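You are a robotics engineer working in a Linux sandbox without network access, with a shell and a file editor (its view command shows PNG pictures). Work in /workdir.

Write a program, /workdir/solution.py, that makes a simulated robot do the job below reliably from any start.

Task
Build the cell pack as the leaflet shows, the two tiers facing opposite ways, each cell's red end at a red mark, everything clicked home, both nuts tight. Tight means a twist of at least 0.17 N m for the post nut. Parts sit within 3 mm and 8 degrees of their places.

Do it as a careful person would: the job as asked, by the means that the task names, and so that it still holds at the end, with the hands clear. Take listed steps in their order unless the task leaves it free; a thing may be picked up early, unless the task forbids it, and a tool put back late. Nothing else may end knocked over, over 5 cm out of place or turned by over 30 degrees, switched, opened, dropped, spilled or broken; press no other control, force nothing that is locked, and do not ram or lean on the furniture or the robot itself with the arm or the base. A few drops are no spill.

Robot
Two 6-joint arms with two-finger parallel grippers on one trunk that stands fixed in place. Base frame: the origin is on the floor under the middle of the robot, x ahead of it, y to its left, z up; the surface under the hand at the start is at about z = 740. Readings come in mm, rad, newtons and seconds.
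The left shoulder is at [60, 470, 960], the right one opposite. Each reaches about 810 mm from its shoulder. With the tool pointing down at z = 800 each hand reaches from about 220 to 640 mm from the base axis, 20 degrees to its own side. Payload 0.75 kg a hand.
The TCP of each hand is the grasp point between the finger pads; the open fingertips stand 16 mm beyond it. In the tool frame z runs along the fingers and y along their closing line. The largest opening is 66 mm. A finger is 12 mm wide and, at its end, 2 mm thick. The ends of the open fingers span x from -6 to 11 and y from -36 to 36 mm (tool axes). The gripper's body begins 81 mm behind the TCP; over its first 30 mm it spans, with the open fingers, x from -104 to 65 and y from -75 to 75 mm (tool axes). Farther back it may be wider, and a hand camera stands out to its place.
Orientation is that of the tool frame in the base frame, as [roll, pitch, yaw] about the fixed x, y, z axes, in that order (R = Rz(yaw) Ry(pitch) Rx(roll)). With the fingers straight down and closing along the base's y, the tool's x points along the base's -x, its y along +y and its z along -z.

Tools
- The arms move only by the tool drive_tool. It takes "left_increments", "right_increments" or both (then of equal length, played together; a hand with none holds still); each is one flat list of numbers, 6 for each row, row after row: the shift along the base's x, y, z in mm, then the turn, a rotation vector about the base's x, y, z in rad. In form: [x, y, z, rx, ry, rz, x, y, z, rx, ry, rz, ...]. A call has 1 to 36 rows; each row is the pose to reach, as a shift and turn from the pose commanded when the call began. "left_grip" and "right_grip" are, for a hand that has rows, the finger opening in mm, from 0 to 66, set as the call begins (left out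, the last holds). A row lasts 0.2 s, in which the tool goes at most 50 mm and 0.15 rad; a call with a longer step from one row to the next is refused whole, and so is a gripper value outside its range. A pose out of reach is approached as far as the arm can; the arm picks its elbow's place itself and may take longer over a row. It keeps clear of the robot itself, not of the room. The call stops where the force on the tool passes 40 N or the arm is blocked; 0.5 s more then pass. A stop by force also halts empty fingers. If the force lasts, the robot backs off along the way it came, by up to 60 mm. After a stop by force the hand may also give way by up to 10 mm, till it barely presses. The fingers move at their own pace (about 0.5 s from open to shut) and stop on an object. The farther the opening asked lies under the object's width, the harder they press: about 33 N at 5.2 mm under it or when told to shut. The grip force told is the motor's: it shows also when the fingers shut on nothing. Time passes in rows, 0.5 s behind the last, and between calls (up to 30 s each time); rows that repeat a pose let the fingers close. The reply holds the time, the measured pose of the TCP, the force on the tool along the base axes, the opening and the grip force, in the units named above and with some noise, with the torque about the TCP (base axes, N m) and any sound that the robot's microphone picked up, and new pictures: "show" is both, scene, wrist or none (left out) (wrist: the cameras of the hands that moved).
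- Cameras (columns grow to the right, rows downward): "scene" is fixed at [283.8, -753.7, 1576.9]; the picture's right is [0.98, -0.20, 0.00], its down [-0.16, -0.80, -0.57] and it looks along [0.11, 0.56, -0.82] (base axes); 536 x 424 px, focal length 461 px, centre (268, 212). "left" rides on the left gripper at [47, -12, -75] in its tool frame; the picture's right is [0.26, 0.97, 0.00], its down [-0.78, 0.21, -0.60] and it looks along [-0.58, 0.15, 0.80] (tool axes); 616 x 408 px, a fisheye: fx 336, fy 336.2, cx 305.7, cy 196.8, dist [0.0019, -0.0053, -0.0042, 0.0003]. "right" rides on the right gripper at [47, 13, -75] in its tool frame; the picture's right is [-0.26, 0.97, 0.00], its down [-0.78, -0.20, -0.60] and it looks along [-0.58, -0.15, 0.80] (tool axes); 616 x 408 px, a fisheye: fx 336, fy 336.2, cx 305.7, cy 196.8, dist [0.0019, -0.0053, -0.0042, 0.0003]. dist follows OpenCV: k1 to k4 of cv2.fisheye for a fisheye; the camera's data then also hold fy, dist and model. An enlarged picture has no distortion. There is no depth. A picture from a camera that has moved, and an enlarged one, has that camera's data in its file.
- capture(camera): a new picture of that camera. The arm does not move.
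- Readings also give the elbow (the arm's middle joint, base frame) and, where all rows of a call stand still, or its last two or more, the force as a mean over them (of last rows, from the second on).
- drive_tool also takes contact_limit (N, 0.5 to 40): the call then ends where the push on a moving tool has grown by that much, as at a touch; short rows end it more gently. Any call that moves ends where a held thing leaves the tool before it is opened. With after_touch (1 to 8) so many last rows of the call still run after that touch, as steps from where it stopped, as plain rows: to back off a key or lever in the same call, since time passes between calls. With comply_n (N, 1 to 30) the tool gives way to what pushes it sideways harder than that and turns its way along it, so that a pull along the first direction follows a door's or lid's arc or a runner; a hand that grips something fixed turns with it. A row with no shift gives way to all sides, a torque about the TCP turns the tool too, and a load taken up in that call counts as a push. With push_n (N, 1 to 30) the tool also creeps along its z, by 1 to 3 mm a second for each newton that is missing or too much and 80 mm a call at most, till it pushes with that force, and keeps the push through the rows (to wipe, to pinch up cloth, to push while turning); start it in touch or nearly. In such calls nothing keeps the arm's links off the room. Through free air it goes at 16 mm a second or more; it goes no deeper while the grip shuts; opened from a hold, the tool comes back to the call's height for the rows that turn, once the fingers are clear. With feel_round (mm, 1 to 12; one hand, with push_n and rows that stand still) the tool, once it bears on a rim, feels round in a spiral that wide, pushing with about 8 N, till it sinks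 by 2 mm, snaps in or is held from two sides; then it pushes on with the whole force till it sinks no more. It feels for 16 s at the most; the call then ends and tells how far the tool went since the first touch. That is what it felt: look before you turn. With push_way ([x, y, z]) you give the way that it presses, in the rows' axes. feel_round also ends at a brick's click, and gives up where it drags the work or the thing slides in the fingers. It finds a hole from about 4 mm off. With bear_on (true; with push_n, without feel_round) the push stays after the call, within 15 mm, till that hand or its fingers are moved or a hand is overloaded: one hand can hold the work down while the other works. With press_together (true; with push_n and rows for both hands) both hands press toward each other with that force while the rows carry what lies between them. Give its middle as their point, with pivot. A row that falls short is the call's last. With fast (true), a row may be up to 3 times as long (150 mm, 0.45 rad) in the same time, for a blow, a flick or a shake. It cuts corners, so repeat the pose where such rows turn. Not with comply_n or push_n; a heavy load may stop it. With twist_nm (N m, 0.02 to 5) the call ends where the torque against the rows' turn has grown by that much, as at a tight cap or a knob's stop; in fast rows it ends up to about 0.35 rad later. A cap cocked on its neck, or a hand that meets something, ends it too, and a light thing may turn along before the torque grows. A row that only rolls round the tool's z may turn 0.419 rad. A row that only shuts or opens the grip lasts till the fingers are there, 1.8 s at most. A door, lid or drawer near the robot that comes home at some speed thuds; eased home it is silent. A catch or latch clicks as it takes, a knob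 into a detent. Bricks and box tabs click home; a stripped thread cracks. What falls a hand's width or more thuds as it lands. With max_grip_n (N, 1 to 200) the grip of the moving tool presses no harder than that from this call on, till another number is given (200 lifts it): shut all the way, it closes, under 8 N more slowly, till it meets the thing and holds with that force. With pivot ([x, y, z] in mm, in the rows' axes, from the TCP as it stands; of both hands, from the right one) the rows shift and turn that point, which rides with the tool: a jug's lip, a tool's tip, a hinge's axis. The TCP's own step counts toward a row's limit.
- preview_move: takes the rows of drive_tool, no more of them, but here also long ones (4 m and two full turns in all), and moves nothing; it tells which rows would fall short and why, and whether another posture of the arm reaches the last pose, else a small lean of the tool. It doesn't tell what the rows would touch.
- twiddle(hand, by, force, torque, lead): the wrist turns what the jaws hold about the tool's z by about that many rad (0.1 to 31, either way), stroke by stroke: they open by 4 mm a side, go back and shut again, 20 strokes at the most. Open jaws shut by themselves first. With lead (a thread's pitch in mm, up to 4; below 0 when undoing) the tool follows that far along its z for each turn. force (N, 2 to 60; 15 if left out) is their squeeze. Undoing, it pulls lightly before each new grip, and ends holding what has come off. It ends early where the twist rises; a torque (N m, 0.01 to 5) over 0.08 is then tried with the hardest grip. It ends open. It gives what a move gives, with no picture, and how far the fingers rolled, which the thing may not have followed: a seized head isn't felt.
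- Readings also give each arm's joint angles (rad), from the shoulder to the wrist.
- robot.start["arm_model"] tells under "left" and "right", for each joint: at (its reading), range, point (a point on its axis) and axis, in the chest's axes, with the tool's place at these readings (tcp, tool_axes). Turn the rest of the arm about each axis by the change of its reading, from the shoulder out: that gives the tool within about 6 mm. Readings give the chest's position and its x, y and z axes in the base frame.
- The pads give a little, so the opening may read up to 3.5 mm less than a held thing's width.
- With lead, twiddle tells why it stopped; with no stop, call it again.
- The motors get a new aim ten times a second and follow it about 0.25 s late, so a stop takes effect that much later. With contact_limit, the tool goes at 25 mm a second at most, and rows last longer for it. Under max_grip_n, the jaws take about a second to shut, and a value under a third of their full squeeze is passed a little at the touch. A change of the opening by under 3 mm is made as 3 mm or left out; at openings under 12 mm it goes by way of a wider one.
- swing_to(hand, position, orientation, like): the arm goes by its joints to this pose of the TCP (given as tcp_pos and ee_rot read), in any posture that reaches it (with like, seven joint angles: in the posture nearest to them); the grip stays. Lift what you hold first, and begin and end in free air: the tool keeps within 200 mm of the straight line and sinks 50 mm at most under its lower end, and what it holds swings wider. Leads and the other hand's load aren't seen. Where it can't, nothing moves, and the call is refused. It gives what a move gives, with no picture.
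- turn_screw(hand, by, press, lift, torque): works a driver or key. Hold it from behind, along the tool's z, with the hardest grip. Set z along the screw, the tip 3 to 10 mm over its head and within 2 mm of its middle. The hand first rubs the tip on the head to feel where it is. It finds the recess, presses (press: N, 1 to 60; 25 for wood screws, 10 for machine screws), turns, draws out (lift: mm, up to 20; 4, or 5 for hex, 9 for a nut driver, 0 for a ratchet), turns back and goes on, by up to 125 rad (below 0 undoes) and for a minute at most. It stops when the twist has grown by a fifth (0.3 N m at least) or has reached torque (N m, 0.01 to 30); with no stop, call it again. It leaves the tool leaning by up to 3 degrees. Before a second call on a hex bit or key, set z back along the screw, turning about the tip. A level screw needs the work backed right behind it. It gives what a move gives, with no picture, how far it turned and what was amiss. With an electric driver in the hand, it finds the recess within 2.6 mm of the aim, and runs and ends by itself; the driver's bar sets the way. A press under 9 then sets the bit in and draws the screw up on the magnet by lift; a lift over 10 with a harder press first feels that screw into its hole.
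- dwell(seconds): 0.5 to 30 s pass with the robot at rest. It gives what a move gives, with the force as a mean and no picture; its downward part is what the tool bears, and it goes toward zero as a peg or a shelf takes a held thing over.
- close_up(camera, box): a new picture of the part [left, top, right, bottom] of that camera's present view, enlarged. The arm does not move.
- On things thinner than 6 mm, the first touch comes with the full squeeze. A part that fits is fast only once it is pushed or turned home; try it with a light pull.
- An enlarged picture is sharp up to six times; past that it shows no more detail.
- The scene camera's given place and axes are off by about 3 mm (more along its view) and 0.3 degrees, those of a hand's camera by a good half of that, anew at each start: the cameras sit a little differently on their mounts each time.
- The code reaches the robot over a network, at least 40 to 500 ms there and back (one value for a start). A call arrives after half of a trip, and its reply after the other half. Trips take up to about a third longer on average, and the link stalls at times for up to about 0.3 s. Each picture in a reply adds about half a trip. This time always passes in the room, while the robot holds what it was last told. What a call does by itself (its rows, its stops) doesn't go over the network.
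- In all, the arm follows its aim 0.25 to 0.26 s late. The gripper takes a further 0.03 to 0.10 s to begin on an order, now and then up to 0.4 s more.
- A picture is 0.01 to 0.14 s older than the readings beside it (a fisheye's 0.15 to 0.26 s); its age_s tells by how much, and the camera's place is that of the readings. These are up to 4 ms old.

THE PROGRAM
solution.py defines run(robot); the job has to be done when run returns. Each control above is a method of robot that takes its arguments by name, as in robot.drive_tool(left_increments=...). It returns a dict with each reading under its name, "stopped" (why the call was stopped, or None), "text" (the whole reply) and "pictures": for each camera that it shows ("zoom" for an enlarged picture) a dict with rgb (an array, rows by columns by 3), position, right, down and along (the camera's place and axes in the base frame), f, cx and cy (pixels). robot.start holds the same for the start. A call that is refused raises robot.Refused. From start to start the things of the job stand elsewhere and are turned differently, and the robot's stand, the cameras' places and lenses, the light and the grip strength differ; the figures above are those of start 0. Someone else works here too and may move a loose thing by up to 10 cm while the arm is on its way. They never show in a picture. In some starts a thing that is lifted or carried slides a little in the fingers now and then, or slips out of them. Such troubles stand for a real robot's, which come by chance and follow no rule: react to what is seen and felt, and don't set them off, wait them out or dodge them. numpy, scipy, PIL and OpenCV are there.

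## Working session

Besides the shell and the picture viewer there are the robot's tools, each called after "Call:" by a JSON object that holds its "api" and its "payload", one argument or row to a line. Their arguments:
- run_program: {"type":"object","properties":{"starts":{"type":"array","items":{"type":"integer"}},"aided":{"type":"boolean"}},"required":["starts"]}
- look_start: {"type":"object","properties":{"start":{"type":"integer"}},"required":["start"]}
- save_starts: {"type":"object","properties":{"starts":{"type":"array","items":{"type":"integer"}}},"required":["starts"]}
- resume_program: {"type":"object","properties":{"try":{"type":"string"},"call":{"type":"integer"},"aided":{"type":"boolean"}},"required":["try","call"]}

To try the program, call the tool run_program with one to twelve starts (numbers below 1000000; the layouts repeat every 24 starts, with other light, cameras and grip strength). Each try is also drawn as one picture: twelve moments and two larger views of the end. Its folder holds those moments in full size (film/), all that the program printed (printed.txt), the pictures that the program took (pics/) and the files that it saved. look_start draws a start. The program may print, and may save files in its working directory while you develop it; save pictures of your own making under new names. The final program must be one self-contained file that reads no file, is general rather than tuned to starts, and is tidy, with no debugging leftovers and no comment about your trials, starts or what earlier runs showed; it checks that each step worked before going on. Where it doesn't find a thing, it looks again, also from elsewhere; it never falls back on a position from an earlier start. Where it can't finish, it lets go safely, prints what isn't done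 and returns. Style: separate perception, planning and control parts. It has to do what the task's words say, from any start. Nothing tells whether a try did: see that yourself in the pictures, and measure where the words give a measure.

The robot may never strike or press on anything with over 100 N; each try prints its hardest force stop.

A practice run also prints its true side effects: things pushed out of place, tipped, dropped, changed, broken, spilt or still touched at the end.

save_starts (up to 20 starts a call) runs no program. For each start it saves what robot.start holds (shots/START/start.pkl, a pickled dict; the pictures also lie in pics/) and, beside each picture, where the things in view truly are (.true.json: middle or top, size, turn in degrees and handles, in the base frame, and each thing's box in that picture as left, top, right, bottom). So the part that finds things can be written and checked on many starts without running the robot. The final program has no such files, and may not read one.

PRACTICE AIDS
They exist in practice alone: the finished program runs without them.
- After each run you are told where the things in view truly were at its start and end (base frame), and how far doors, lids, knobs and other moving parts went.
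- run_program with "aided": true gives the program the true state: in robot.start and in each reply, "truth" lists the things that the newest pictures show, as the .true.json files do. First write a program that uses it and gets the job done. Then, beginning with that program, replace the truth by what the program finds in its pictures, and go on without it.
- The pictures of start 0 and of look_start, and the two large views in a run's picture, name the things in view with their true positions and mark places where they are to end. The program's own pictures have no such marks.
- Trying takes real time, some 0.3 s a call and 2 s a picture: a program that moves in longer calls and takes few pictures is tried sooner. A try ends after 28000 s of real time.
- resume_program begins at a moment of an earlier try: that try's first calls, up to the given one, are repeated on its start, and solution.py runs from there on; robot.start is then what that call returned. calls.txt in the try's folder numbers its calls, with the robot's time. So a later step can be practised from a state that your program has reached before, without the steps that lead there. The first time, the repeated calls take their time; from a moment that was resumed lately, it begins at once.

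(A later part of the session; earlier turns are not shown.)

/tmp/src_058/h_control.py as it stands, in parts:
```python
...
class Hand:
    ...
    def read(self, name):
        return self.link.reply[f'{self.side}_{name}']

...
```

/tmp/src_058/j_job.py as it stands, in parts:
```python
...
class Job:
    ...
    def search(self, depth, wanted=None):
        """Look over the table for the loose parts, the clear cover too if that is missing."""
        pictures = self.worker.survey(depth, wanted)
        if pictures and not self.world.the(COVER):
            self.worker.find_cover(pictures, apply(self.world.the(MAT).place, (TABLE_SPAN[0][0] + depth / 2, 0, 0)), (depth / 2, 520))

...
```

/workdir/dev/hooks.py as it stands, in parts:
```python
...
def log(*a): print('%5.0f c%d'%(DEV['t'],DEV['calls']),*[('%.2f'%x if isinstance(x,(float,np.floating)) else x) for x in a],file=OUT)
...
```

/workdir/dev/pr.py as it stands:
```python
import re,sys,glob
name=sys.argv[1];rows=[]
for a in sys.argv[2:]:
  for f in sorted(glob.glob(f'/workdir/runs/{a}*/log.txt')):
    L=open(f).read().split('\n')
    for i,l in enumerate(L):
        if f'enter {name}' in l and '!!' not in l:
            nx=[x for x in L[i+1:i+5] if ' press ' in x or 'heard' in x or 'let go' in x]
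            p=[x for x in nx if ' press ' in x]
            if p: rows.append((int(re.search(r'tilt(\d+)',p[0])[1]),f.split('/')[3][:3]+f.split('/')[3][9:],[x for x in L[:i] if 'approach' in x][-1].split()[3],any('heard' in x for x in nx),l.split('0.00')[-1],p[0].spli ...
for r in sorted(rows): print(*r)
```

```bash
cd /workdir; ls runs/058_start128/pics | awk -F_ '{print $1}' | uniq | tail -330 | head -120 | tr '\n' ' '; cat dev/vv.py; cat src/h_control.py
```

```text
1624 1625 1628 1629 162 1633 1634 1637 1638 163 1644 1645 1654 1655 1665 1666 1675 1676 1677 1680 1681 1682 1683 1694 1695 1701 1713 1714 1715 1718 1728 1729 1730 1733 1734 1735 1738 1739 173 1740 1747 1750 1751 1761 1764 1767 1770 1775 1776 1779 1780 1783 1784 1787 1788 1791 1792 1796 1797 1801 1802 1805 1806 1809 1810 1814 1815 1816 1819 1820 1824 1825 182 1830 1831 1835 1836 1842 1845 1848 1851 1854 1857 1860 1863 1866 1869 1872 1876 1879 1882 1887 1890 1893 1894 1897 1900 1903 1906 1910 1914 1917 1920 1923 1926 1929 1932 1937 1938 1942 1943 1947 1948 194 1953 1954 1958 1959 1962 1963 # vv.py RUN:n,n RUN:n ... -> v/a.png : the pictures at or just before these calls
exec(open('/workdir/dev/lib.py').read())
ims=[]
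for a in sys.argv[1:]:
    run,ns=a.split(':');A,pics,W=loadrun(run,False)
    for n in ns.split(','):
        raw=n.endswith('r');n=int(n.rstrip('r'));p=[p for p in pics if p.number<=n][-1];nx=[q for q in pics if q.number>p.number]
        im=p.rgb.copy() if raw else draw(p,mkworld([t for t in (nx[0].world if nx else p.world) if not t[2] and t[0] not in('base',)]))
        im=cv2.resize(im,(int(im.shape[1]*340/im.shape[0]),340),interpolation=cv2.INTER_AREA);cv2.putText(im,run[9:]+':%d'%p.number,(4,18),0,.6,(255,0,255),2);ims.append(im)
rows=[[]]
for im in ims:
    if sum(i.shape[1] for i in rows[-1])+im.shape[1]>1400: rows.append([])
    rows[-1].append(im)
rows=[np.hstack(r) for r in rows];w=max(r.shape[1] for r in rows)
cv2.imwrite('/workdir/v/a.png',np.vstack([np.pad(r,((0,0),(0,w-r.shape[1]),(0,0))) for r in rows])[...,::-1])


# =====================================================================================
# Control
# =====================================================================================

MOST_ROWS = 34
# How far a joint's aim leads it (rad): for each unit of its load, while it slides, and at most while it sticks.
DROOP = np.array([0, -7, -3.8, -19, -22, 0]) / 1000
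SLIDING = np.array([2.4, 7, 6, 2.5, 3.4, 3]) / 1000
STICKING = np.array([3.5, 7, 7, 5.5, 5.5, 7]) / 1000
LOADED_FRICTION = np.array([0, 4, 0, 0, 0, 0]) / 1000
STIFFNESS = np.array([240, 240, 230, 40, 40, 40])
# The share of each joint's friction that a push has to overcome, and the force from which a push is given in one go.
PRESSING, FIRM = np.array([0, 0.85, 1, 0, 0, 0]), 35
SHOULDER, ROLL = np.eye(6)[[1, 5]]
AIM_LOW = JOINT_LOW - [0, 0, 0.04, 0, 0.1, 0]


class Failed(Exception):
    """A step did not work."""


class Link:
    """Passes calls to the robot, keeps the newest of each reading and counts the clicks that are heard."""

    def __init__(self, robot):
        self.robot, self.reply, self.clicks = robot, dict(robot.start), 0

    def call(self, tool, **arguments):
        try:
            reply = getattr(self.robot, tool)(**arguments)
        except self.robot.Refused as refusal:
            raise Failed(f'{tool} was refused: {refusal}') from refusal
        self.clicks += any(line.startswith('heard') and ('snap' in line or 'click' in line) for line in reply['text'].splitlines())
        self.reply.update({'stopped': None}, **reply)
        return self.reply


class Hand:
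    """Moves one arm along paths of joint angles, making up for the joints' friction, and takes its pictures.

    `held` is the thing between its fingers, `load` that thing's pose in the tool's frame, and `plan` the transfer it was taken for.
    It is `sure` of the load unless that did not show clearly at the last look. `lost` lists the things that have slipped from it.
    """

    def __init__(self, link, side):
        self.link, self.side = link, side
        self.lens = Picture(link.reply['pictures'][side])
        self.arm, self.mounts = Arm(side, inv(self.reading) @ self.lens.camera), 1
        self.signs = np.where([1, 0, 0, 1, 0, 1], -self.arm.sign, 1)
        self.aim, self.opening = self.balance(self.q), self.gap
        self.held, self.load, self.plan, self.sure, self.hold_gap, self.lost = None, None, None, True, 0.0, []

    def read(self, name):
        return self.link.reply[f'{self.side}_{name}']

    @property
    def reading(self):
        return pose(self.read('tcp_pos'), Rotation.from_euler('xyz', self.read('ee_rot')).as_matrix())

    @property
    def q(self):
        """The joint angles: their own coarse readings, refined by the reading of the tool's pose."""
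        coarse = np.delete(self.read('joint angles'), 2) * self.signs
        tool, origins, axes = self.arm.chain(coarse)
        trust = 1 / np.array([0.1] * 3 + [0.001] * 3) ** 2
        rates = np.hstack([np.cross(axes, tool[:3, 3] - origins), axes])
        return coarse + np.linalg.solve(rates * trust @ rates.T + np.eye(6) / 0.0006 ** 2, rates * trust @ between(tool, self.reading))

    @property
    def tool(self):
        return self.arm.true_pose(self.q)

    @property
    def gap(self):
        return self.read('finger_gap')

    def command(self, aims, grip=None, **options):
        """Send the motors through joint aims, one for each row or as many more as the rows' limits need."""
        rows, last = [], self.aim
        for aim in np.clip(aims, AIM_LOW, JOINT_HIGH):
            count = 1
            while row_efforts(self.arm, np.linspace(last, aim, count + 1)).max() > 1:
                count += 1
            rows += list(np.linspace(last, aim, count + 1)[1:])
            last = aim
        if grip is not None:
            options[f'{self.side}_grip'] = self.opening = float(grip)
        while rows:
            start = self.arm.read_pose(self.aim)
            steps = [between(start, p) for p in self.arm.read_pose(np.array(rows[:MOST_ROWS]))]
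            count = next((k for k, step in enumerate(steps) if np.linalg.norm(step[3:]) > 2.9), len(steps))
            reply = self.link.call('drive_tool', **{f'{self.side}_increments': np.ravel(steps[:count]).tolist()}, **options)
            self.aim, rows = (self.q, []) if reply['stopped'] else (rows[count - 1], rows[count:])
            self.check_hold()

    def check_hold(self):
        if self.held:
            self.held.place = self.tool @ self.load
            if abs(self.gap - self.hold_gap) > 3 or 'left the tool' in (self.link.reply['stopped'] or ''):
                self.lost.append(self.let_go())
                raise Failed(f'the {self.lost[-1].kind.name} slipped out of the fingers')

    def take(self, thing, load, place):
        """Shut the fingers on a thing at a place. They square it up as in the pose `load`, but leave it where it is in their plane."""
        self.load = nudge(load, between(load, inv(self.tool) @ place) * [1, 0, 1, 0, 1, 0])
        self.grip(0, max_grip_n=thing.kind.squeeze)
        self.held, thing.held = thing, True

    def let_go(self):
        thing, self.held = self.held, None
        thing.held = False
        return thing

    def balance(self, q):
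        """The aim at which the motors just bear the arm's weight."""
        return q + DROOP * self.arm.loads(q)

    def friction(self, q, unloaded):
        return unloaded + LOADED_FRICTION * self.arm.loads(q)

    def anchor(self):
        """Set the motors' aim anew by a swing on the spot: a stop or a row that fell short leaves it unknown."""
        self.aim = np.clip(self.balance(self.q), AIM_LOW, JOINT_HIGH)
        tool = self.arm.read_pose(self.aim)
        self.link.call('swing_to', hand=self.side, position=tool[:3, 3].tolist(), like=np.insert(self.aim * self.signs, 2, 0).tolist(),
                       orientation=Rotation.from_matrix(tool[:3, :3]).as_euler('xyz').tolist())
        self.check_hold()

    def follow(self, path, rest=0, **options):
        """Go through joint angles, one for each row."""
        at, way, aims = self.q, np.zeros(6), []
        for q in path:
            moves = np.abs(q - at) > 0.001
            way, at = np.where(moves, np.sign(q - at), way), np.where(moves, q, at)
            aims.append(self.balance(q) + way * self.friction(q, SLIDING))
        self.command(aims + aims[-1:] * rest, **options)

    def creep(self, goal, points, share=0.65, rows=2):
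        """Lean on the joints, too gently for them to jump, so that points on the tool drift towards a goal pose's."""
        q = self.q
        miss = (apply(goal, points) - apply(self.tool, points)) * [1, 1, 0.3]
        rates = self.arm.rates(q, points) * [1, 1, 0.3]
        wanted = np.einsum('pjk,pk->j', rates, miss) / np.maximum(np.sqrt((rates ** 2).sum((0, 2)) * len(points)), 60)
        self.command([self.balance(q) + share * self.friction(q, STICKING) * np.clip(wanted / 0.3, -1, 1)] * rows)

    def line(self, goal, speed=8.0, **options):
        """Move the tool straight to a pose, by about `speed` mm in a row."""
        start = self.tool
        step = between(start, goal)
        count = int(max(np.linalg.norm(step[:3]), 100 * np.linalg.norm(step[3:])) / speed) + 2
        shares = np.sin(np.linspace(0, QUARTER, count + 1)[1:]) if count > 2 else (0.5, 1)
        self.follow(self.arm.joints(np.array([nudge(start, step * share) for share in shares])), **options)

    def miss(self, goal, points):
        """How far points on the tool are from where a goal pose has them: to the side, and in height."""
        off = apply(self.tool, points) - apply(goal, points)
        return np.linalg.norm(off[:, :2], axis=1).max(), off[:, 2].mean()

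    def settle(self, goal, points, tolerance, tries=4):
        """Work points on the tool to within a tolerance of where a goal pose has them."""
        for _ in range(tries):
            aside, above = self.miss(goal, points)
            if max(aside, 0.7 * abs(above)) < tolerance or self.link.reply['stopped']:
                break
            if aside > 3 or abs(above) > 1.5:
                self.follow([self.arm.joints(goal)])
            else:
                self.creep(goal, points)

    def on_arc(self, goal, points):
        """The tool's pose at its present height from which the shoulder alone would lower it to a goal pose."""
        q = self.arm.joints(goal)
        return self.arm.true_pose(q + SHOULDER * self.miss(goal, points)[1] / self.arm.rates(q, points)[:, 1, 2].mean())

    def align(self, goal, points, tolerance, tries=8):
        """Work points on the tool onto the shoulder's arc down to a goal pose. Returns how far they stay off."""
        for _ in range(tries):
            wanted = self.on_arc(goal, points)
            if self.miss(wanted, points)[0] < tolerance:
                break
            self.creep(wanted, points)
        return self.miss(self.on_arc(goal, points), points)[0]

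    def sink(self, depth, points):
        """Lower points on the tool by the shoulder alone, which moves without jumps."""
        q, depth = self.q, max(depth, 0)
        turn = -depth / self.arm.rates(q, points)[:, 1, 2].mean()
        self.follow([q + SHOULDER * turn * share for share in np.linspace(0, 1, int(depth / 2.5) + 2)[1:]], rest=1)

    def press(self, goal, point, forces):
        """Push a point on the tool down to a goal pose, harder and harder till it clicks or gives way, and ease off again."""
        q, clicks = self.arm.joints(goal), self.link.clicks
        lead = -self.arm.rates(q, [point])[0, :, 2] / 1000 / STIFFNESS
        idle = self.balance(q) + PRESSING * np.sign(lead) * self.friction(q, SLIDING)
        for force in forces:
            self.command(np.linspace(self.aim, idle + force * lead, 6 if force < FIRM else 2)[1:])
            if self.link.clicks > clicks or self.link.reply['stopped'] or self.miss(goal, [point])[1] < -6:
                break
        self.command(np.linspace(self.aim, self.balance(self.q), 4)[1:])

    def feel(self):
        """Bear down lightly and feel round in a spiral till the held part sinks in."""
        self.command([self.aim] * 2, push_n=6, feel_round=3, push_way=[0, 0, -1])
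        self.anchor()

    def roll(self, angle, step, grip=None, **options):
        """Turn the last joint alone to an angle, by `step` in a row, after the fingers have gone to `grip`. Returns why it stopped."""
        turn, rows = angle - self.aim[5], []
        if grip is not None:
            options[f'{self.side}_grip'] = self.opening = float(grip)
            rows = [0, 0, 0]
        rows += list(np.linspace(0, turn, int(abs(turn) / step) + 2)[1:])
        steps = np.outer(rows, np.r_[0, 0, 0, self.arm.read_pose(self.aim)[:3, 2]])
        stopped = self.link.call('drive_tool', **{f'{self.side}_increments': steps.ravel().tolist()}, **options)['stopped']
        self.aim = self.q if stopped else self.aim + ROLL * turn
        return stopped

    @property
    def twist(self):
        """The torque against a forward roll."""
        return -self.reading[:3, 2] @ self.read('wrist_torque')

    def bear_down(self, share):
        """Take a share of the shoulder's friction off the way down."""
        q = self.q
        self.command([self.balance(q) + SHOULDER * share * self.friction(q, SLIDING)])

    def grip(self, opening, **options):
        """Move the fingers. A stop halts them too, so after one the arm is eased and they are told again."""
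        self.command([self.aim], grip=opening, **options)
        if self.link.reply['stopped']:
            self.command([self.balance(self.q)], grip=opening, **options)

    def unjam(self):
        """Narrow fingers that could not open as far as told: they are wedged, and would take along what is round them."""
        if self.gap < self.opening - 1.2:
            self.grip(min(self.opening - 3, self.gap))

    def picture(self):
        """A new picture of the hand's camera, taken at rest."""
        for _ in range(3):
            before = self.reading
            self.command([self.aim], show='wrist')
            if np.linalg.norm(between(before, self.reading)[:3]) < 0.8:
                break
        data = self.link.reply['pictures'][self.side]
        self.mounts += 1
        change = between(self.arm.given_mount, inv(self.reading) @ Picture(data).camera)
        self.arm.given_mount = nudge(self.arm.given_mount, change / self.mounts)
        return HandPicture(data, self.arm, self.q, self.gap)

    def close_up(self, point, radius):
        """An enlarged picture of what lies within a radius of a point."""
        seen = apply(inv(self.tool @ self.arm.mount()), point)
        half = np.clip(self.lens.focal[0] * radius / np.linalg.norm(seen), 40, self.lens.height / 2)
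        middle = np.clip(self.lens.project(seen), half, np.array([self.lens.width, self.lens.height]) - half)
        data = self.link.call('close_up', camera=self.side, box=[int(v) for v in np.r_[middle - half, middle + half]])['pictures']['zoom']
        return HandPicture(data, self.arm, self.q, self.gap)
```

```bash
cd /workdir; python3 dev/vv.py 058_start128:1607,1620,1620r,1625r,1640,1640r,1655,1665,1675r,1685r; python3 dev/pr.py 'enter cover' 05[0-9] 2>/dev/null | head -5; grep -h "enter cover" runs/05[0-9]*/log.txt runs/04[5-9]*/log.txt | cut -c12-80 | head -90
```

```text
   enter cover 0.00 [1.68 2.76] aside 1.4 
   enter cover 0.00 [1.64 0.08] aside 1.3 
   enter cover 0.00 [3.04 2.11] aside 0.5 
   enter cover 0.00 [2.25 2.68] aside 1.1 
   enter cover 0.00 [2.84 2.15] aside 0.6 
   enter cover 0.00 [ 1.85 -0.43] aside 1.4 
   enter cover 0.00 [2.96 3.12] aside 0.2 
   enter cover 0.00 [0.63 1.83] aside 1.3 
   enter cover 0.00 [3.77 3.33] aside 0.3 
   enter cover 0.00 [1.79 2.93] aside 1.0 
   enter cover 0.00 [3.24 1.78] aside 1.4 
   enter cover [0. 0.] [4.7  2.82] aside 1.4 
   enter cover [0. 0.] [4.43 3.49] aside 0.3 
   enter cover [0. 0.] [3.64 3.6 ] aside 1.0 
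   enter cover [0. 0.] [ 1.62 -0.87] aside 1.2 
   enter cover [0. 0.] [38.28 42.93] aside 11.4 !!
   enter cover [0. 0.] [36.59 40.93] aside 8.7 !!
   enter cover [0. 0.] [4.07 4.27] aside 0.8 
   enter cover [0. 0.] [2.71 2.12] aside 1.1 
   enter cover [0. 0.] [4.95 4.22] aside 0.5 
   enter cover [0. 0.] [4.19 2.12] aside 1.4 
   enter cover [0. 0.] [7.28 5.04] aside 3.7 
   enter cover [0. 0.] [3.   2.17] aside 1.5 
   enter cover [0. 0.] [1.09 1.75] aside 1.3 
   enter cover [0. 0.] [3.45 4.03] aside 1.1 
   enter cover [0. 0.] [3.42 2.15] aside 0.9 
   enter cover [0. 0.] [5.44 1.67] aside 0.9 
   enter cover [0. 0.] [1.52 1.79] aside 1.2 
   enter cover [0. 0.] [ 1.55 -1.33] aside 2.5 
   enter cover [0. 0.] [2.67 4.78] aside 0.3 
   enter cover [0. 0.] [0.93 1.65] aside 0.4 
   enter cover [0. 0.] [5.42 1.16] aside 3.6 
   enter cover [0. 0.] [2.47 1.92] aside 1.1 
   enter cover [0. 0.] [3.19 2.74] aside 0.3 
   enter cover [0. 0.] [-2.78  0.42] aside 1.2 
   enter cover 0.00 [1.05 1.58] 
   enter cover 0.00 [2.69 2.2 ] 
   enter cover 0.00 [3.47 1.67] 
   enter cover 0.00 [2.88 4.59] 
   enter cover 0.00 [-0.06 -0.54] 
   enter cover 0.00 [-1.79 -1.71] 
   enter cover 0.00 [-1.79 -1.46] 
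   enter cover 0.00 [37.83 29.92] !!
   enter cover -0.28 [33.56 27.81] !!
   enter cover -0.47 [27.94 22.43] !!
   enter cover -0.52 [-31.44 -24.3 ] 
   enter cover 0.00 [34.93 33.72] aside 6.1 !!
   enter cover 0.00 [35.45 33.93] aside 7.3 !!
   enter cover 0.00 [-0.87 -0.75] aside 1.2 
   enter cover 0.00 [-6.22 -5.16] aside 0.6 !!
   enter cover 0.58 [ 0.58 -0.1 ] aside 0.8 
   enter cover 0.00 [-4.73 -7.07] aside 4.1 !!
   enter cover -1.20 [ 0.31 -0.46] aside 2.2 
   enter cover 0.00 [4.06 4.33] aside 1.8 
   enter cover 0.00 [1.62 2.19] aside 0.8 
   enter cover 0.00 [0.99 5.11] aside 1.7 
   enter cover 0.00 [-0.95 -0.91] aside 0.3 
   enter cover 0.00 [2.94 3.13] aside 1.4 
   enter cover 0.00 [2.01 2.2 ] aside 0.9 
   enter cover 0.00 [4.56 4.35] aside 1.0 
   enter cover 0.00 [0.96 0.98] aside 0.8 
   enter cover 0.00 [2.19 3.12] aside 0.5 
   enter cover 0.00 [ 0.52 -0.28] aside 1.1 
```

View /workdir/v/a.png

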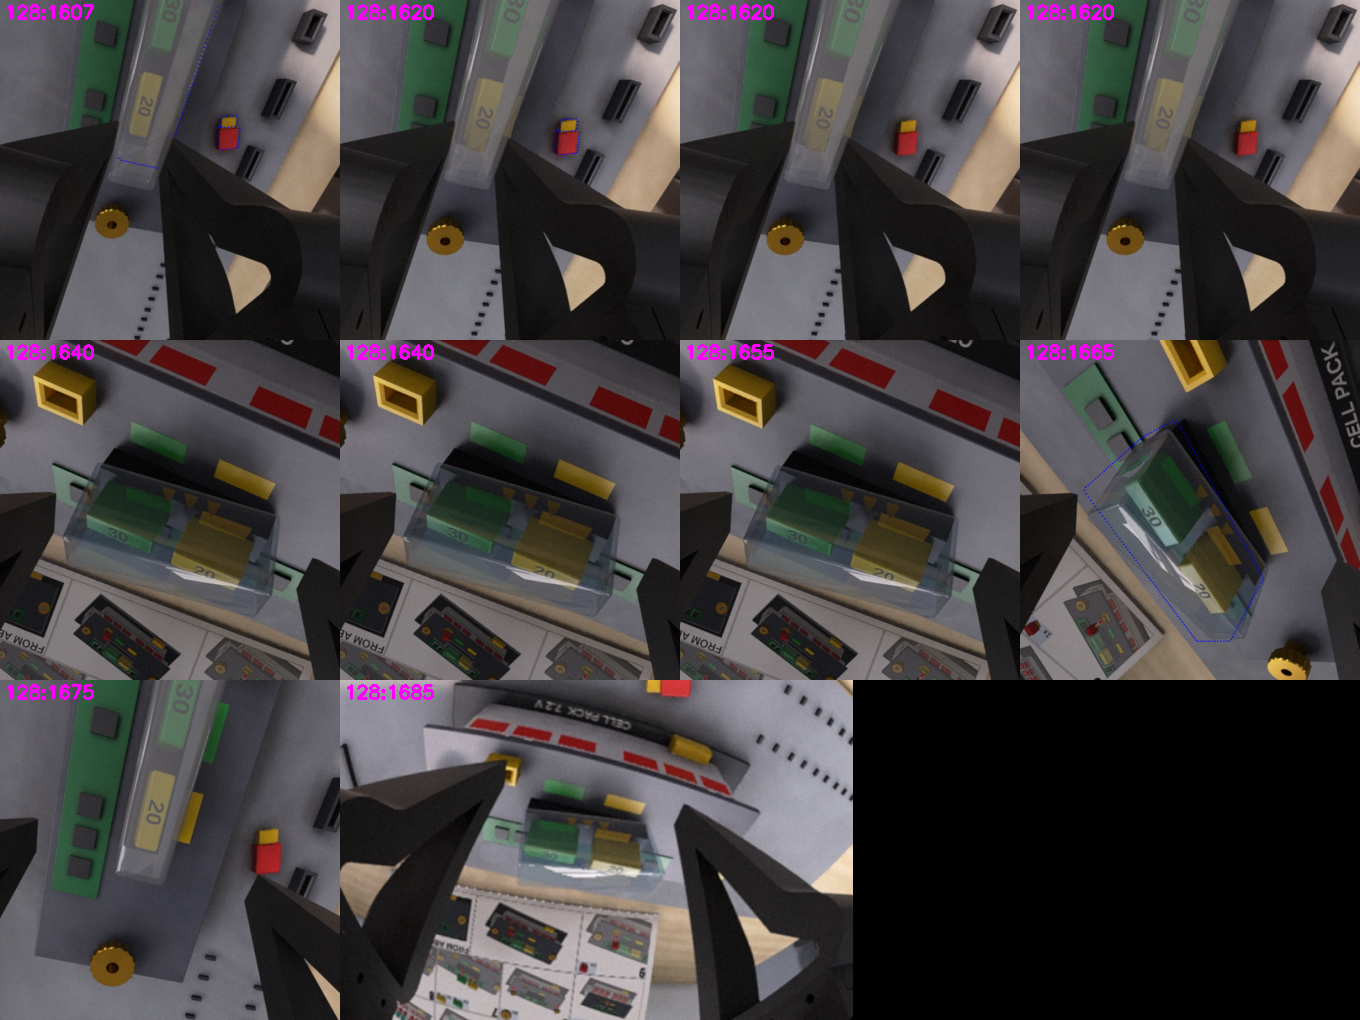

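```bash
cd /workdir; sed -n 1,200p src/g_plan.py
```

```text
# =====================================================================================
# Planning
# =====================================================================================

HOVER = 35.0
ROW_SHIFT, ROW_TURN = 40.0, 0.135


def leaning(yaw, tilt=0.0, towards=0.0):
    """The tool's orientation: turned about the vertical, then tilted to point towards a heading."""
    return rot(np.array([np.sin(towards), -np.cos(towards), 0]) * tilt) @ rot(EZ * yaw) @ DOWN


ORIENTATIONS = np.array([leaning(yaw * DEG, tilt * DEG, towards * DEG) for yaw in range(0, 360, 15)
                         for tilt in range(0, 51, 10) for towards in range(0, 360 if tilt else 1, 30)])


def angles_to(turn, others):
    """The angles between an orientation and others."""
    return np.arccos(np.clip((np.einsum('nij,ij->n', others[:, :3, :3], turn[:3, :3]) - 1) / 2, -1, 1))


def plan_view(arm, relief, target, wish, distance):
    """Joint angles that bring a point well into the camera's picture, with the tool turned about as wished."""
    camera, off_axis = arm.given_mount[:3, 3], 24 * DEG
    sight = unit(np.array([-np.sin(off_axis), -camera[1] / 150, np.cos(off_axis)]))
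    unlike = angles_to(wish, ORIENTATIONS) + 2 * np.arccos(np.clip(ORIENTATIONS[:, :, 2] @ wish[:, 2], -1, 1))
    for far in distance * np.array([1, 1.25, 1.6, 2]):
        tools = poses(target - ORIENTATIONS @ (camera + far * sight), ORIENTATIONS)
        reached = np.flatnonzero(arm.slack(arm.joints(tools, 1, 0)) > 0.08)
        best = reached[np.argsort(unlike[reached])[:150]]
        free = best[relief.room(tools[best], hand_cloud(WIDEST, WIDEST), Relief.TRAVEL) > 10]
        if len(free):
            return arm.joints(tools[free[0]])
    return None


def plan_transit(arm, relief, start, goal, gaps, load=None):
    """Joint angles from start to goal, raised on the way so that the hand and its load (points on the tool) pass over everything."""
    plain = np.linspace(start, goal, 41)
    tools = arm.true_pose(plain)
    clouds = list(hand_cloud(*gaps))
    if load is not None:
        clouds[0] = np.vstack([clouds[0], load])
    lack = np.maximum(-relief.room(tools, clouds, Relief.TRAVEL), 0)
    run = np.linalg.norm(np.diff(tools[:, :3, 3], axis=0), axis=1) + 100 * np.abs(np.diff(plain[:, 3:], axis=0)).max(1)
    run = np.r_[0, np.cumsum(run)]
    tools[:, 2, 3] += (lack - 0.5 * np.abs(run - run[:, None])).max(1)
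    raised = np.clip(plain + wrap(arm.joints(tools) - plain), JOINT_LOW, JOINT_HIGH)
    return np.vstack([start, raised, goal])


def row_efforts(arm, path):
    """How many rows each step of a path of joint angles needs at the greatest speed."""
    tools = arm.read_pose(path)
    steps = np.array([between(a, b) for a, b in zip(tools, tools[1:])])
    return np.maximum(np.linalg.norm(steps[:, :3], axis=1) / ROW_SHIFT, np.linalg.norm(steps[:, 3:], axis=1) / ROW_TURN)


def paced(arm, path, pace=1.0):
    """A path cut into rows, at a share of the greatest speed, starting and ending gently."""
    effort = np.r_[0, np.cumsum(row_efforts(arm, path) + 1e-6)]
    counts = np.arange(1, int(effort[-1] / pace / 0.93) + 4)
    speeds = np.minimum(1, np.minimum(0.4 * counts, 0.3 * counts[::-1] - 0.15))
    return np.stack([np.interp(np.cumsum(speeds) / speeds.sum() * effort[-1], effort, joint) for joint in path.T], 1)


LEANS = np.arange(-45, 46, 7.5) * DEG
GOOD_ENOUGH = 3.0
# The point before the pack round which parts are set down on their way.
FRONT = np.array([370, 0, MAT_Z])


def raised(places, height):
    return shift(z=height) @ places


def shortfall(grasp):
    """By how much the fingertips stop short of the plane of a part's prongs, with the tool at a pose in that part's frame."""
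    return max(-np.sign(grasp[0, 2].round(3)) * apply(grasp, TIP)[0], 0)


@lru_cache(maxsize=None)
def grasps_of(kind):
    """The ways to hold a part: the tool's poses in its frame, the widths between the fingers, and how poor each hold is."""
    grasps = []
    for grip in kind.grips:
        for flip, lean, spot, depth in product((0, np.pi), LEANS, grip.spots, grip.depths):
            turn, tip = rot(EY * lean) @ rot(EZ * flip) @ DOWN, np.array([spot, 0, 5 * abs(np.sin(lean)) - depth])
            grasp = grip.frame @ pose(tip - turn @ [grip.centre, 0, TIP[2]], turn)
            flaw = grip.flaw + 0.02 * abs(spot) + 0.15 * (grip.depths[0] - depth) + 0.4 * shortfall(grasp) * (kind in PRONGED)
            grasps.append((grasp, grip.width, flaw))
    return [np.array(column) for column in zip(*grasps)]


def reach_costs(arm, tools, rise, lean=0.0):
    """How awkward each pose of the tool is for the arm and its camera; inf where the arm can't come down to it."""
    tilt = np.arccos(np.clip(-tools[:, 2, 2], -1, 1))
    costs, some = np.full(len(tools), np.inf), np.flatnonzero(tilt < 68 * DEG)
    low, high = arm.joints(tools[some], 1, lean), arm.joints(raised(tools[some], rise), 1, 2 * lean)
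    slack = np.minimum(arm.slack(low), arm.slack(high)) - (np.abs(low - high).max(1) > 1)
    grazing = np.arccos(np.clip(tools[some, 2, :3] @ unit(arm.given_mount[:3, 3] - TIP), -1, 1))
    costs[some] = np.where(slack > 0.03, tilt[some] ** 2 + 2 * ramp(slack, 0.35, 0) ** 2 + ramp(grazing, 45 * DEG, 90 * DEG), np.inf)
    return costs


class Stances:
    """For each grasp of a part at a pose, with one arm: its cost, the best twin of that pose, the fingers' opening and the lift needed.

    The fingers open by one of `spreads` (mm, cost) beyond the part's width; the part may stay up to `give` above the pose.
    Turns of the tool that are like one of the `shunned` poses cost more.
    """

    PICKING, PUTTING = ((12, 0.0), (6, 0.8), (3.5, 2.5)), ((3.5, 0.0),)

    def __init__(self, arm, relief, kind, place, spreads, give=0.0, rise=HOVER, wanted=True, shunned=()):
        grasps, widths, _ = grasps_of(kind)
        twins = place @ kind.twins
        twin, grasp = np.nonzero(np.broadcast_to(wanted, (len(twins), len(grasps))))
        tools = twins[twin] @ grasps[grasp]
        reach = reach_costs(arm, tools, rise, 2 * DEG * (kind is NUT and spreads is self.PUTTING)) + 3 * tools[:, 2, 1] ** 2
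        reach += sum(2 * ramp(angles_to(tool, tools), 25 * DEG, 10 * DEG) for tool in shunned)
        table = np.full((len(spreads), len(twins), len(grasps), 2), np.inf)
        for width, (k, (spread, penalty)) in product(set(widths), enumerate(spreads)):
            some = np.flatnonzero(np.isfinite(reach) & (widths[grasp] == width))
            clouds = hand_cloud(width, width + spread)
            lift = np.maximum(-relief.room(tools[some], clouds, Relief.TIGHT), 0)
            some, lift = some[lift <= give], lift[lift <= give]
            cramped = np.clip(-relief.room(tools[some], clouds, Relief.AMPLE) - lift, 0, 10)
            table[k, twin[some], grasp[some]] = np.stack([reach[some] + penalty + 0.15 * cramped + 0.15 * lift, lift], 1)
        spread, twin = np.divmod(table[..., 0].reshape(-1, len(grasps)).argmin(0), len(twins))
        self.arm, self.kind, self.twins, self.openings = arm, kind, kind.twins[twin], widths + np.array(spreads)[spread, 0]
        self.costs, self.lifts = table[spread, twin, np.arange(len(grasps))].T
        self.place = place


class Transfer:
    """The best way for one arm to take a part from one stance to another."""

    def __init__(self, pick, put):
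        grasps, widths, flaws = grasps_of(pick.kind)
        costs = pick.costs + put.costs + flaws
        k = costs.argmin()
        self.arm, self.cost, self.number, self.grasp, self.width = pick.arm, costs[k], k, grasps[k], widths[k]
        self.pick_twin, self.opening, self.goal, self.put_twin = pick.twins[k], pick.openings[k], put.place, put.twins[k]
        self.pick, self.seat = pick, None


def cheapest(plans):
    return min((plan for plan in plans if plan is not None and np.isfinite(plan.cost)), key=lambda plan: plan.cost, default=None)


def pick_stances(arms, relief, thing):
    return [Stances(arm, relief, thing.kind, thing.place, Stances.PICKING, thing.shallowness, shunned=thing.setbacks) for arm in arms]


def seat_stances(arms, relief, seat, pack):
    """The stances in a seat. The more upright the hand, the surer its aim: a nut it has to hold from straight above, the cover nearly so.

    With a nut its camera should not look away from the pack.
    """
    tilts = np.arccos(np.clip(-grasps_of(seat.kind)[0][:, 2, 2], -1, 1))
    wanted = tilts < {NUT: 2, COVER: 46}.get(seat.kind, 180) * DEG
    blind = [leaning(np.sign(seat.home[1, 3]) * yaw * DEG) for yaw in range(-10, 191, 20) if seat.kind is NUT]
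    stances = [Stances(arm, relief, seat.kind, pack @ seat.home, Stances.PUTTING, seat.give + 1.0, seat.entry + 25, wanted, blind)
               for arm in arms]
    least = min(tilts[np.isfinite(stance.costs)].min(initial=np.pi) for stance in stances)
    needless = (tilts > max(least, 15 * DEG) + DEG) & (seat.kind is COVER)
    for stance in stances:
        stance.costs = np.where(needless, np.inf, stance.costs + (seat.kind is not CELL) * tilts ** 2)
    return stances


def free_places(relief, kind, rests, near, count):
    """Poses in which a part can rest on level ground with room round it, at a number of spots near a point."""
    spots = corners(np.arange(282, 583, 12), np.arange(-600, 601, 12), [0])
    spots[:, 2] = relief.height(spots)
    spots = spots[np.isin(spots[:, 2].round(), (MAT_Z, TABLE_Z))]
    spots, places = spots[np.argsort(np.linalg.norm(spots[:, :2] - near[:2], axis=1))], []
    for rest in rests:
        turned = poses(np.zeros(3), turns(2, np.arange(0, 1 if kind is NUT and abs(rest[2, 2]) > 0.9 else 360, 30) * DEG))
        feet = thinned(apply(rest, kind.skin) * [1, 1, 0], 10) @ turned[:, :3, :3].transpose(0, 2, 1)
        fits = np.stack([(relief.height(spots[:, None] + foot, 18).max(1) < spots[:, 2] + 0.5)
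                         & (relief.height(spots[:, None] + 0.6 * foot, -8).min(1) > spots[:, 2] - 0.5) for foot in feet], 1)
        for _ in range(count):
            left = np.flatnonzero(fits.any(1))
            if len(left):
                k = left[fits[left[:8]].sum(1).argmax()]
                places += list(shift(*spots[k]) @ turned[fits[k]] @ rest)
                fits[np.linalg.norm(spots - spots[k], axis=1) < 55] = False
    return places


def transfer_to(picks, relief, place):
    return cheapest(Transfer(pick, Stances(pick.arm, relief, pick.kind, place, Stances.PICKING[:1], 1.0, wanted=np.isfinite(pick.costs)))
                    for pick in picks if np.isfinite(pick.costs).any())
```

```bash
cd /workdir; for d in runs/05[2-8]_start*; do awk -v d=$d '/approach .* to cover/{on=1; print "--",d; print substr($0,12,110)} on&&/held|press|enter cover|feel|FAILED|seated cover|sink|measure cover/{print substr($0,12,110)} /checkpoint cover/{on=0}' $d/log.txt; done > /tmp/cov.txt; wc -l /tmp/cov.txt; python3 - <<'E'
import re
txt=open('/tmp/cov.txt').read().split('-- ')[1:]
for t in txt:
    L=t.splitlines();run=L[0][5:]
    if not any('enter cover' in l for l in L): continue
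    k=[i for i,l in enumerate(L) if 'enter cover' in l][0]
    held=[re.search(r'held (\S+) (\d+)',l).groups() for l in L[:k] if 'held' in l]
    pr=[l.split()[1] for l in L[:k] if 'press' in l]
    fe=sum('feel' in l for l in L[:k])
    after=[(l.split()[1],re.search(r'from \[(.*?)\]',l).group(1).split()[2]) for l in L[k:] if 'press' in l]
    print(run,re.search(r'tilts \d+ \d+',L[1]).group(0),' '.join(a+'/'+b for a,b in held),'| press',pr,'feel',fe,'|',L[k].split('] ',1)[1].strip(),'|',after[:3])
E
```

```text
179 /tmp/cov.txtTraceback (most recent call last):
  File "<stdin>", line 7, in <module>
AttributeError: 'NoneType' object has no attribute 'groups'
```

```bash
cd /workdir; cat > dev/cov.py <<'E'
import re,glob,sys
for f in sorted(sum([glob.glob('/workdir/runs/%s_start*/log.txt'%a) for a in sys.argv[1:]],[])):
    L=open(f).read().splitlines()
    ap=[i for i,l in enumerate(L) if re.search(r'approach .*to cover',l)]
    en=[i for i,l in enumerate(L) if 'enter cover' in l]
    if not en or not ap: continue
    k=en[0];a=[i for i in ap if i<k]
    if not a: continue
    a=a[-1]
    end=([i for i,l in enumerate(L) if 'checkpoint cover' in l]+[len(L)])[0]
    held=[m.groups() for m in (re.search(r'  held (\S+) (\d+)',l) for l in L[a:k]) if m]
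    pr=[l.split()[3] for l in L[a:k] if ' press ' in l]
    fe=sum('feel' in l for l in L[a:k])
    after=[(l.split()[3],re.search(r'from \[(.*?)\]',l).group(1).split()[2]) for l in L[k:end] if ' press ' in l]
    print(f.split('/')[3],re.search(r'tilts \d+ \d+',L[a]).group(0),' '.join(a+'/'+b for a,b in held),'| press',pr,'feel',fe,'|',L[k].split('] ',1)[-1].strip(),'|',after[:3],L[k].split()[1])
E
python3 dev/cov.py '05[0-8]'
```

```text
050_start72 tilts 16 15 0.80/39 0.84/42 0.77/57 | press [] feel 0 | aside 1.4 | [('21', '2.35')] c1192
050_start73 tilts 15 15 0.70/56 0.73/59 0.72/78 | press [] feel 0 | aside 1.3 | [('16', '1.55')] c1128
050_start74 tilts 15 15 0.81/45 0.90/51 0.88/72 | press [] feel 0 | aside 0.5 | [('21', '3.39')] c1148
050_start77 tilts 15 15 0.74/43 0.82/47 0.91/67 | press [] feel 0 | aside 1.1 | [('21', '2.12')] c1259
050_start78 tilts 15 15 0.88/76 0.79/63 0.62/62 | press [] feel 0 | aside 0.6 | [('11', '1.77')] c1429
050_start81 tilts 15 15 0.85/41 0.95/48 0.77/61 | press ['3'] feel 0 | aside 1.4 | [('11', '2.27')] c1153
050_start83 tilts 15 15 0.84/43 0.78/40 0.88/41 | press ['3'] feel 1 | aside 0.2 | [('16', '2.87')] c1237
050_start84 tilts 15 15 0.84/40 0.86/41 0.96/83 | press ['3'] feel 0 | aside 1.3 | [('11', '1.72')] c1161
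050_start87 tilts 15 15 0.69/56 0.70/56 0.62/44 | press [] feel 0 | aside 0.3 | [('6', '1.99')] c1209
050_start89 tilts 14 15 0.84/74 0.79/69 0.85/92 | press [] feel 0 | aside 1.0 | [('16', '2.13')] c1134
050_start90 tilts 15 15 0.72/59 0.77/61 0.73/67 | press [] feel 0 | aside 1.4 | [('21', '1.96')] c1217
051_start100 tilts 15 15 0.51/25 0.51/25 0.88/41 | press ['3'] feel 0 | [4.7  2.82] aside 1.4 | [('26', '8.15'), ('21', '1.57')] c1117
051_start103 tilts 15 15 0.70/35 0.69/45 0.89/41 | press [] feel 0 | [3.64 3.6 ] aside 1.0 | [('11', '2.4')] c1224
051_start107 tilts 14 15 0.94/47 0.90/45 1.00/95 | press ['3'] feel 1 | [ 1.62 -0.87] aside 1.2 | [('11', '2.45')] c1255
051_start109 tilts 15 15 0.73/36 0.45/30 0.80/37 | press [] feel 0 | [38.28 42.93] aside 11.4 !! | [('3', '8.81'), ('11', '2.08')] c1461
051_start111 tilts 15 15 0.69/57 0.60/49 0.69/61 | press [] feel 0 | [2.71 2.12] aside 1.1 | [('16', '2.88')] c1191
051_start116 tilts 15 15 0.60/49 0.60/48 0.75/59 | press [] feel 0 | [4.95 4.22] aside 0.5 | [('16', '3.01')] c1199
051_start117 tilts 15 15 0.74/59 0.66/54 0.78/66 | press ['3'] feel 1 | [4.19 2.12] aside 1.4 | [('21', '6.69'), ('42', '1.47')] c1104
051_start118 tilts 14 15 0.60/52 0.94/54 0.80/40 | press ['3'] feel 1 | [7.28 5.04] aside 3.7 | [('21', '2.98')] c1389
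051_start119 tilts 15 15 0.91/78 0.96/81 0.98/90 | press ['3'] feel 0 | [3.   2.17] aside 1.5 | [('26', '2.47')] c1184
051_start99 tilts 15 15 0.73/58 0.67/53 0.69/80 | press ['3'] feel 0 | [1.09 1.75] aside 1.3 | [('16', '2.83')] c1107
058_start120 tilts 15 15 0.83/42 0.85/43 0.87/39 | press ['3'] feel 1 | [3.45 4.03] aside 1.1 | [('21', '1.81')] c1162
058_start121 tilts 7 8 0.77/65 0.74/64 0.90/81 | press [] feel 0 | [3.42 2.15] aside 0.9 | [('21', '2.12')] c1263
058_start122 tilts 15 15 0.58/49 0.59/34 0.82/50 | press [] feel 0 | [5.44 1.67] aside 0.9 | [('16', '2.89')] c1223
058_start123 tilts 15 15 0.63/50 0.58/46 0.71/78 | press [] feel 0 | [1.52 1.79] aside 1.2 | [('21', '2.72')] c1140
058_start124 tilts 1 0 0.43/28 0.68/42 0.60/71 | press ['3'] feel 0 | [ 1.55 -1.33] aside 2.5 | [('16', '2.4')] c1134
058_start125 tilts 7 7 0.94/82 0.84/69 0.74/58 | press [] feel 0 | [2.67 4.78] aside 0.3 | [('6', '3.43')] c1334
058_start126 tilts 15 15 0.48/25 0.45/23 0.75/67 | press [] feel 0 | [0.93 1.65] aside 0.4 | [('21', '2.9')] c1154
058_start128 tilts 16 15 0.54/27 0.53/26 0.65/41 | press ['3'] feel 0 | [5.42 1.16] aside 3.6 | [('21', '7.83'), ('42', '4.52')] c1620
058_start129 tilts 15 15 0.90/43 0.90/43 0.98/73 | press ['3'] feel 0 | [2.47 1.92] aside 1.1 | [('6', '2.35')] c1245
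058_start130 tilts 14 15 0.61/49 0.66/53 0.63/46 | press ['3'] feel 0 | [3.19 2.74] aside 0.3 | [('6', '2.7')] c1109
058_start131 tilts 15 15 0.92/47 0.66/33 0.96/72 | press ['3'] feel 1 | [-2.78  0.42] aside 1.2 | [] c1210
```

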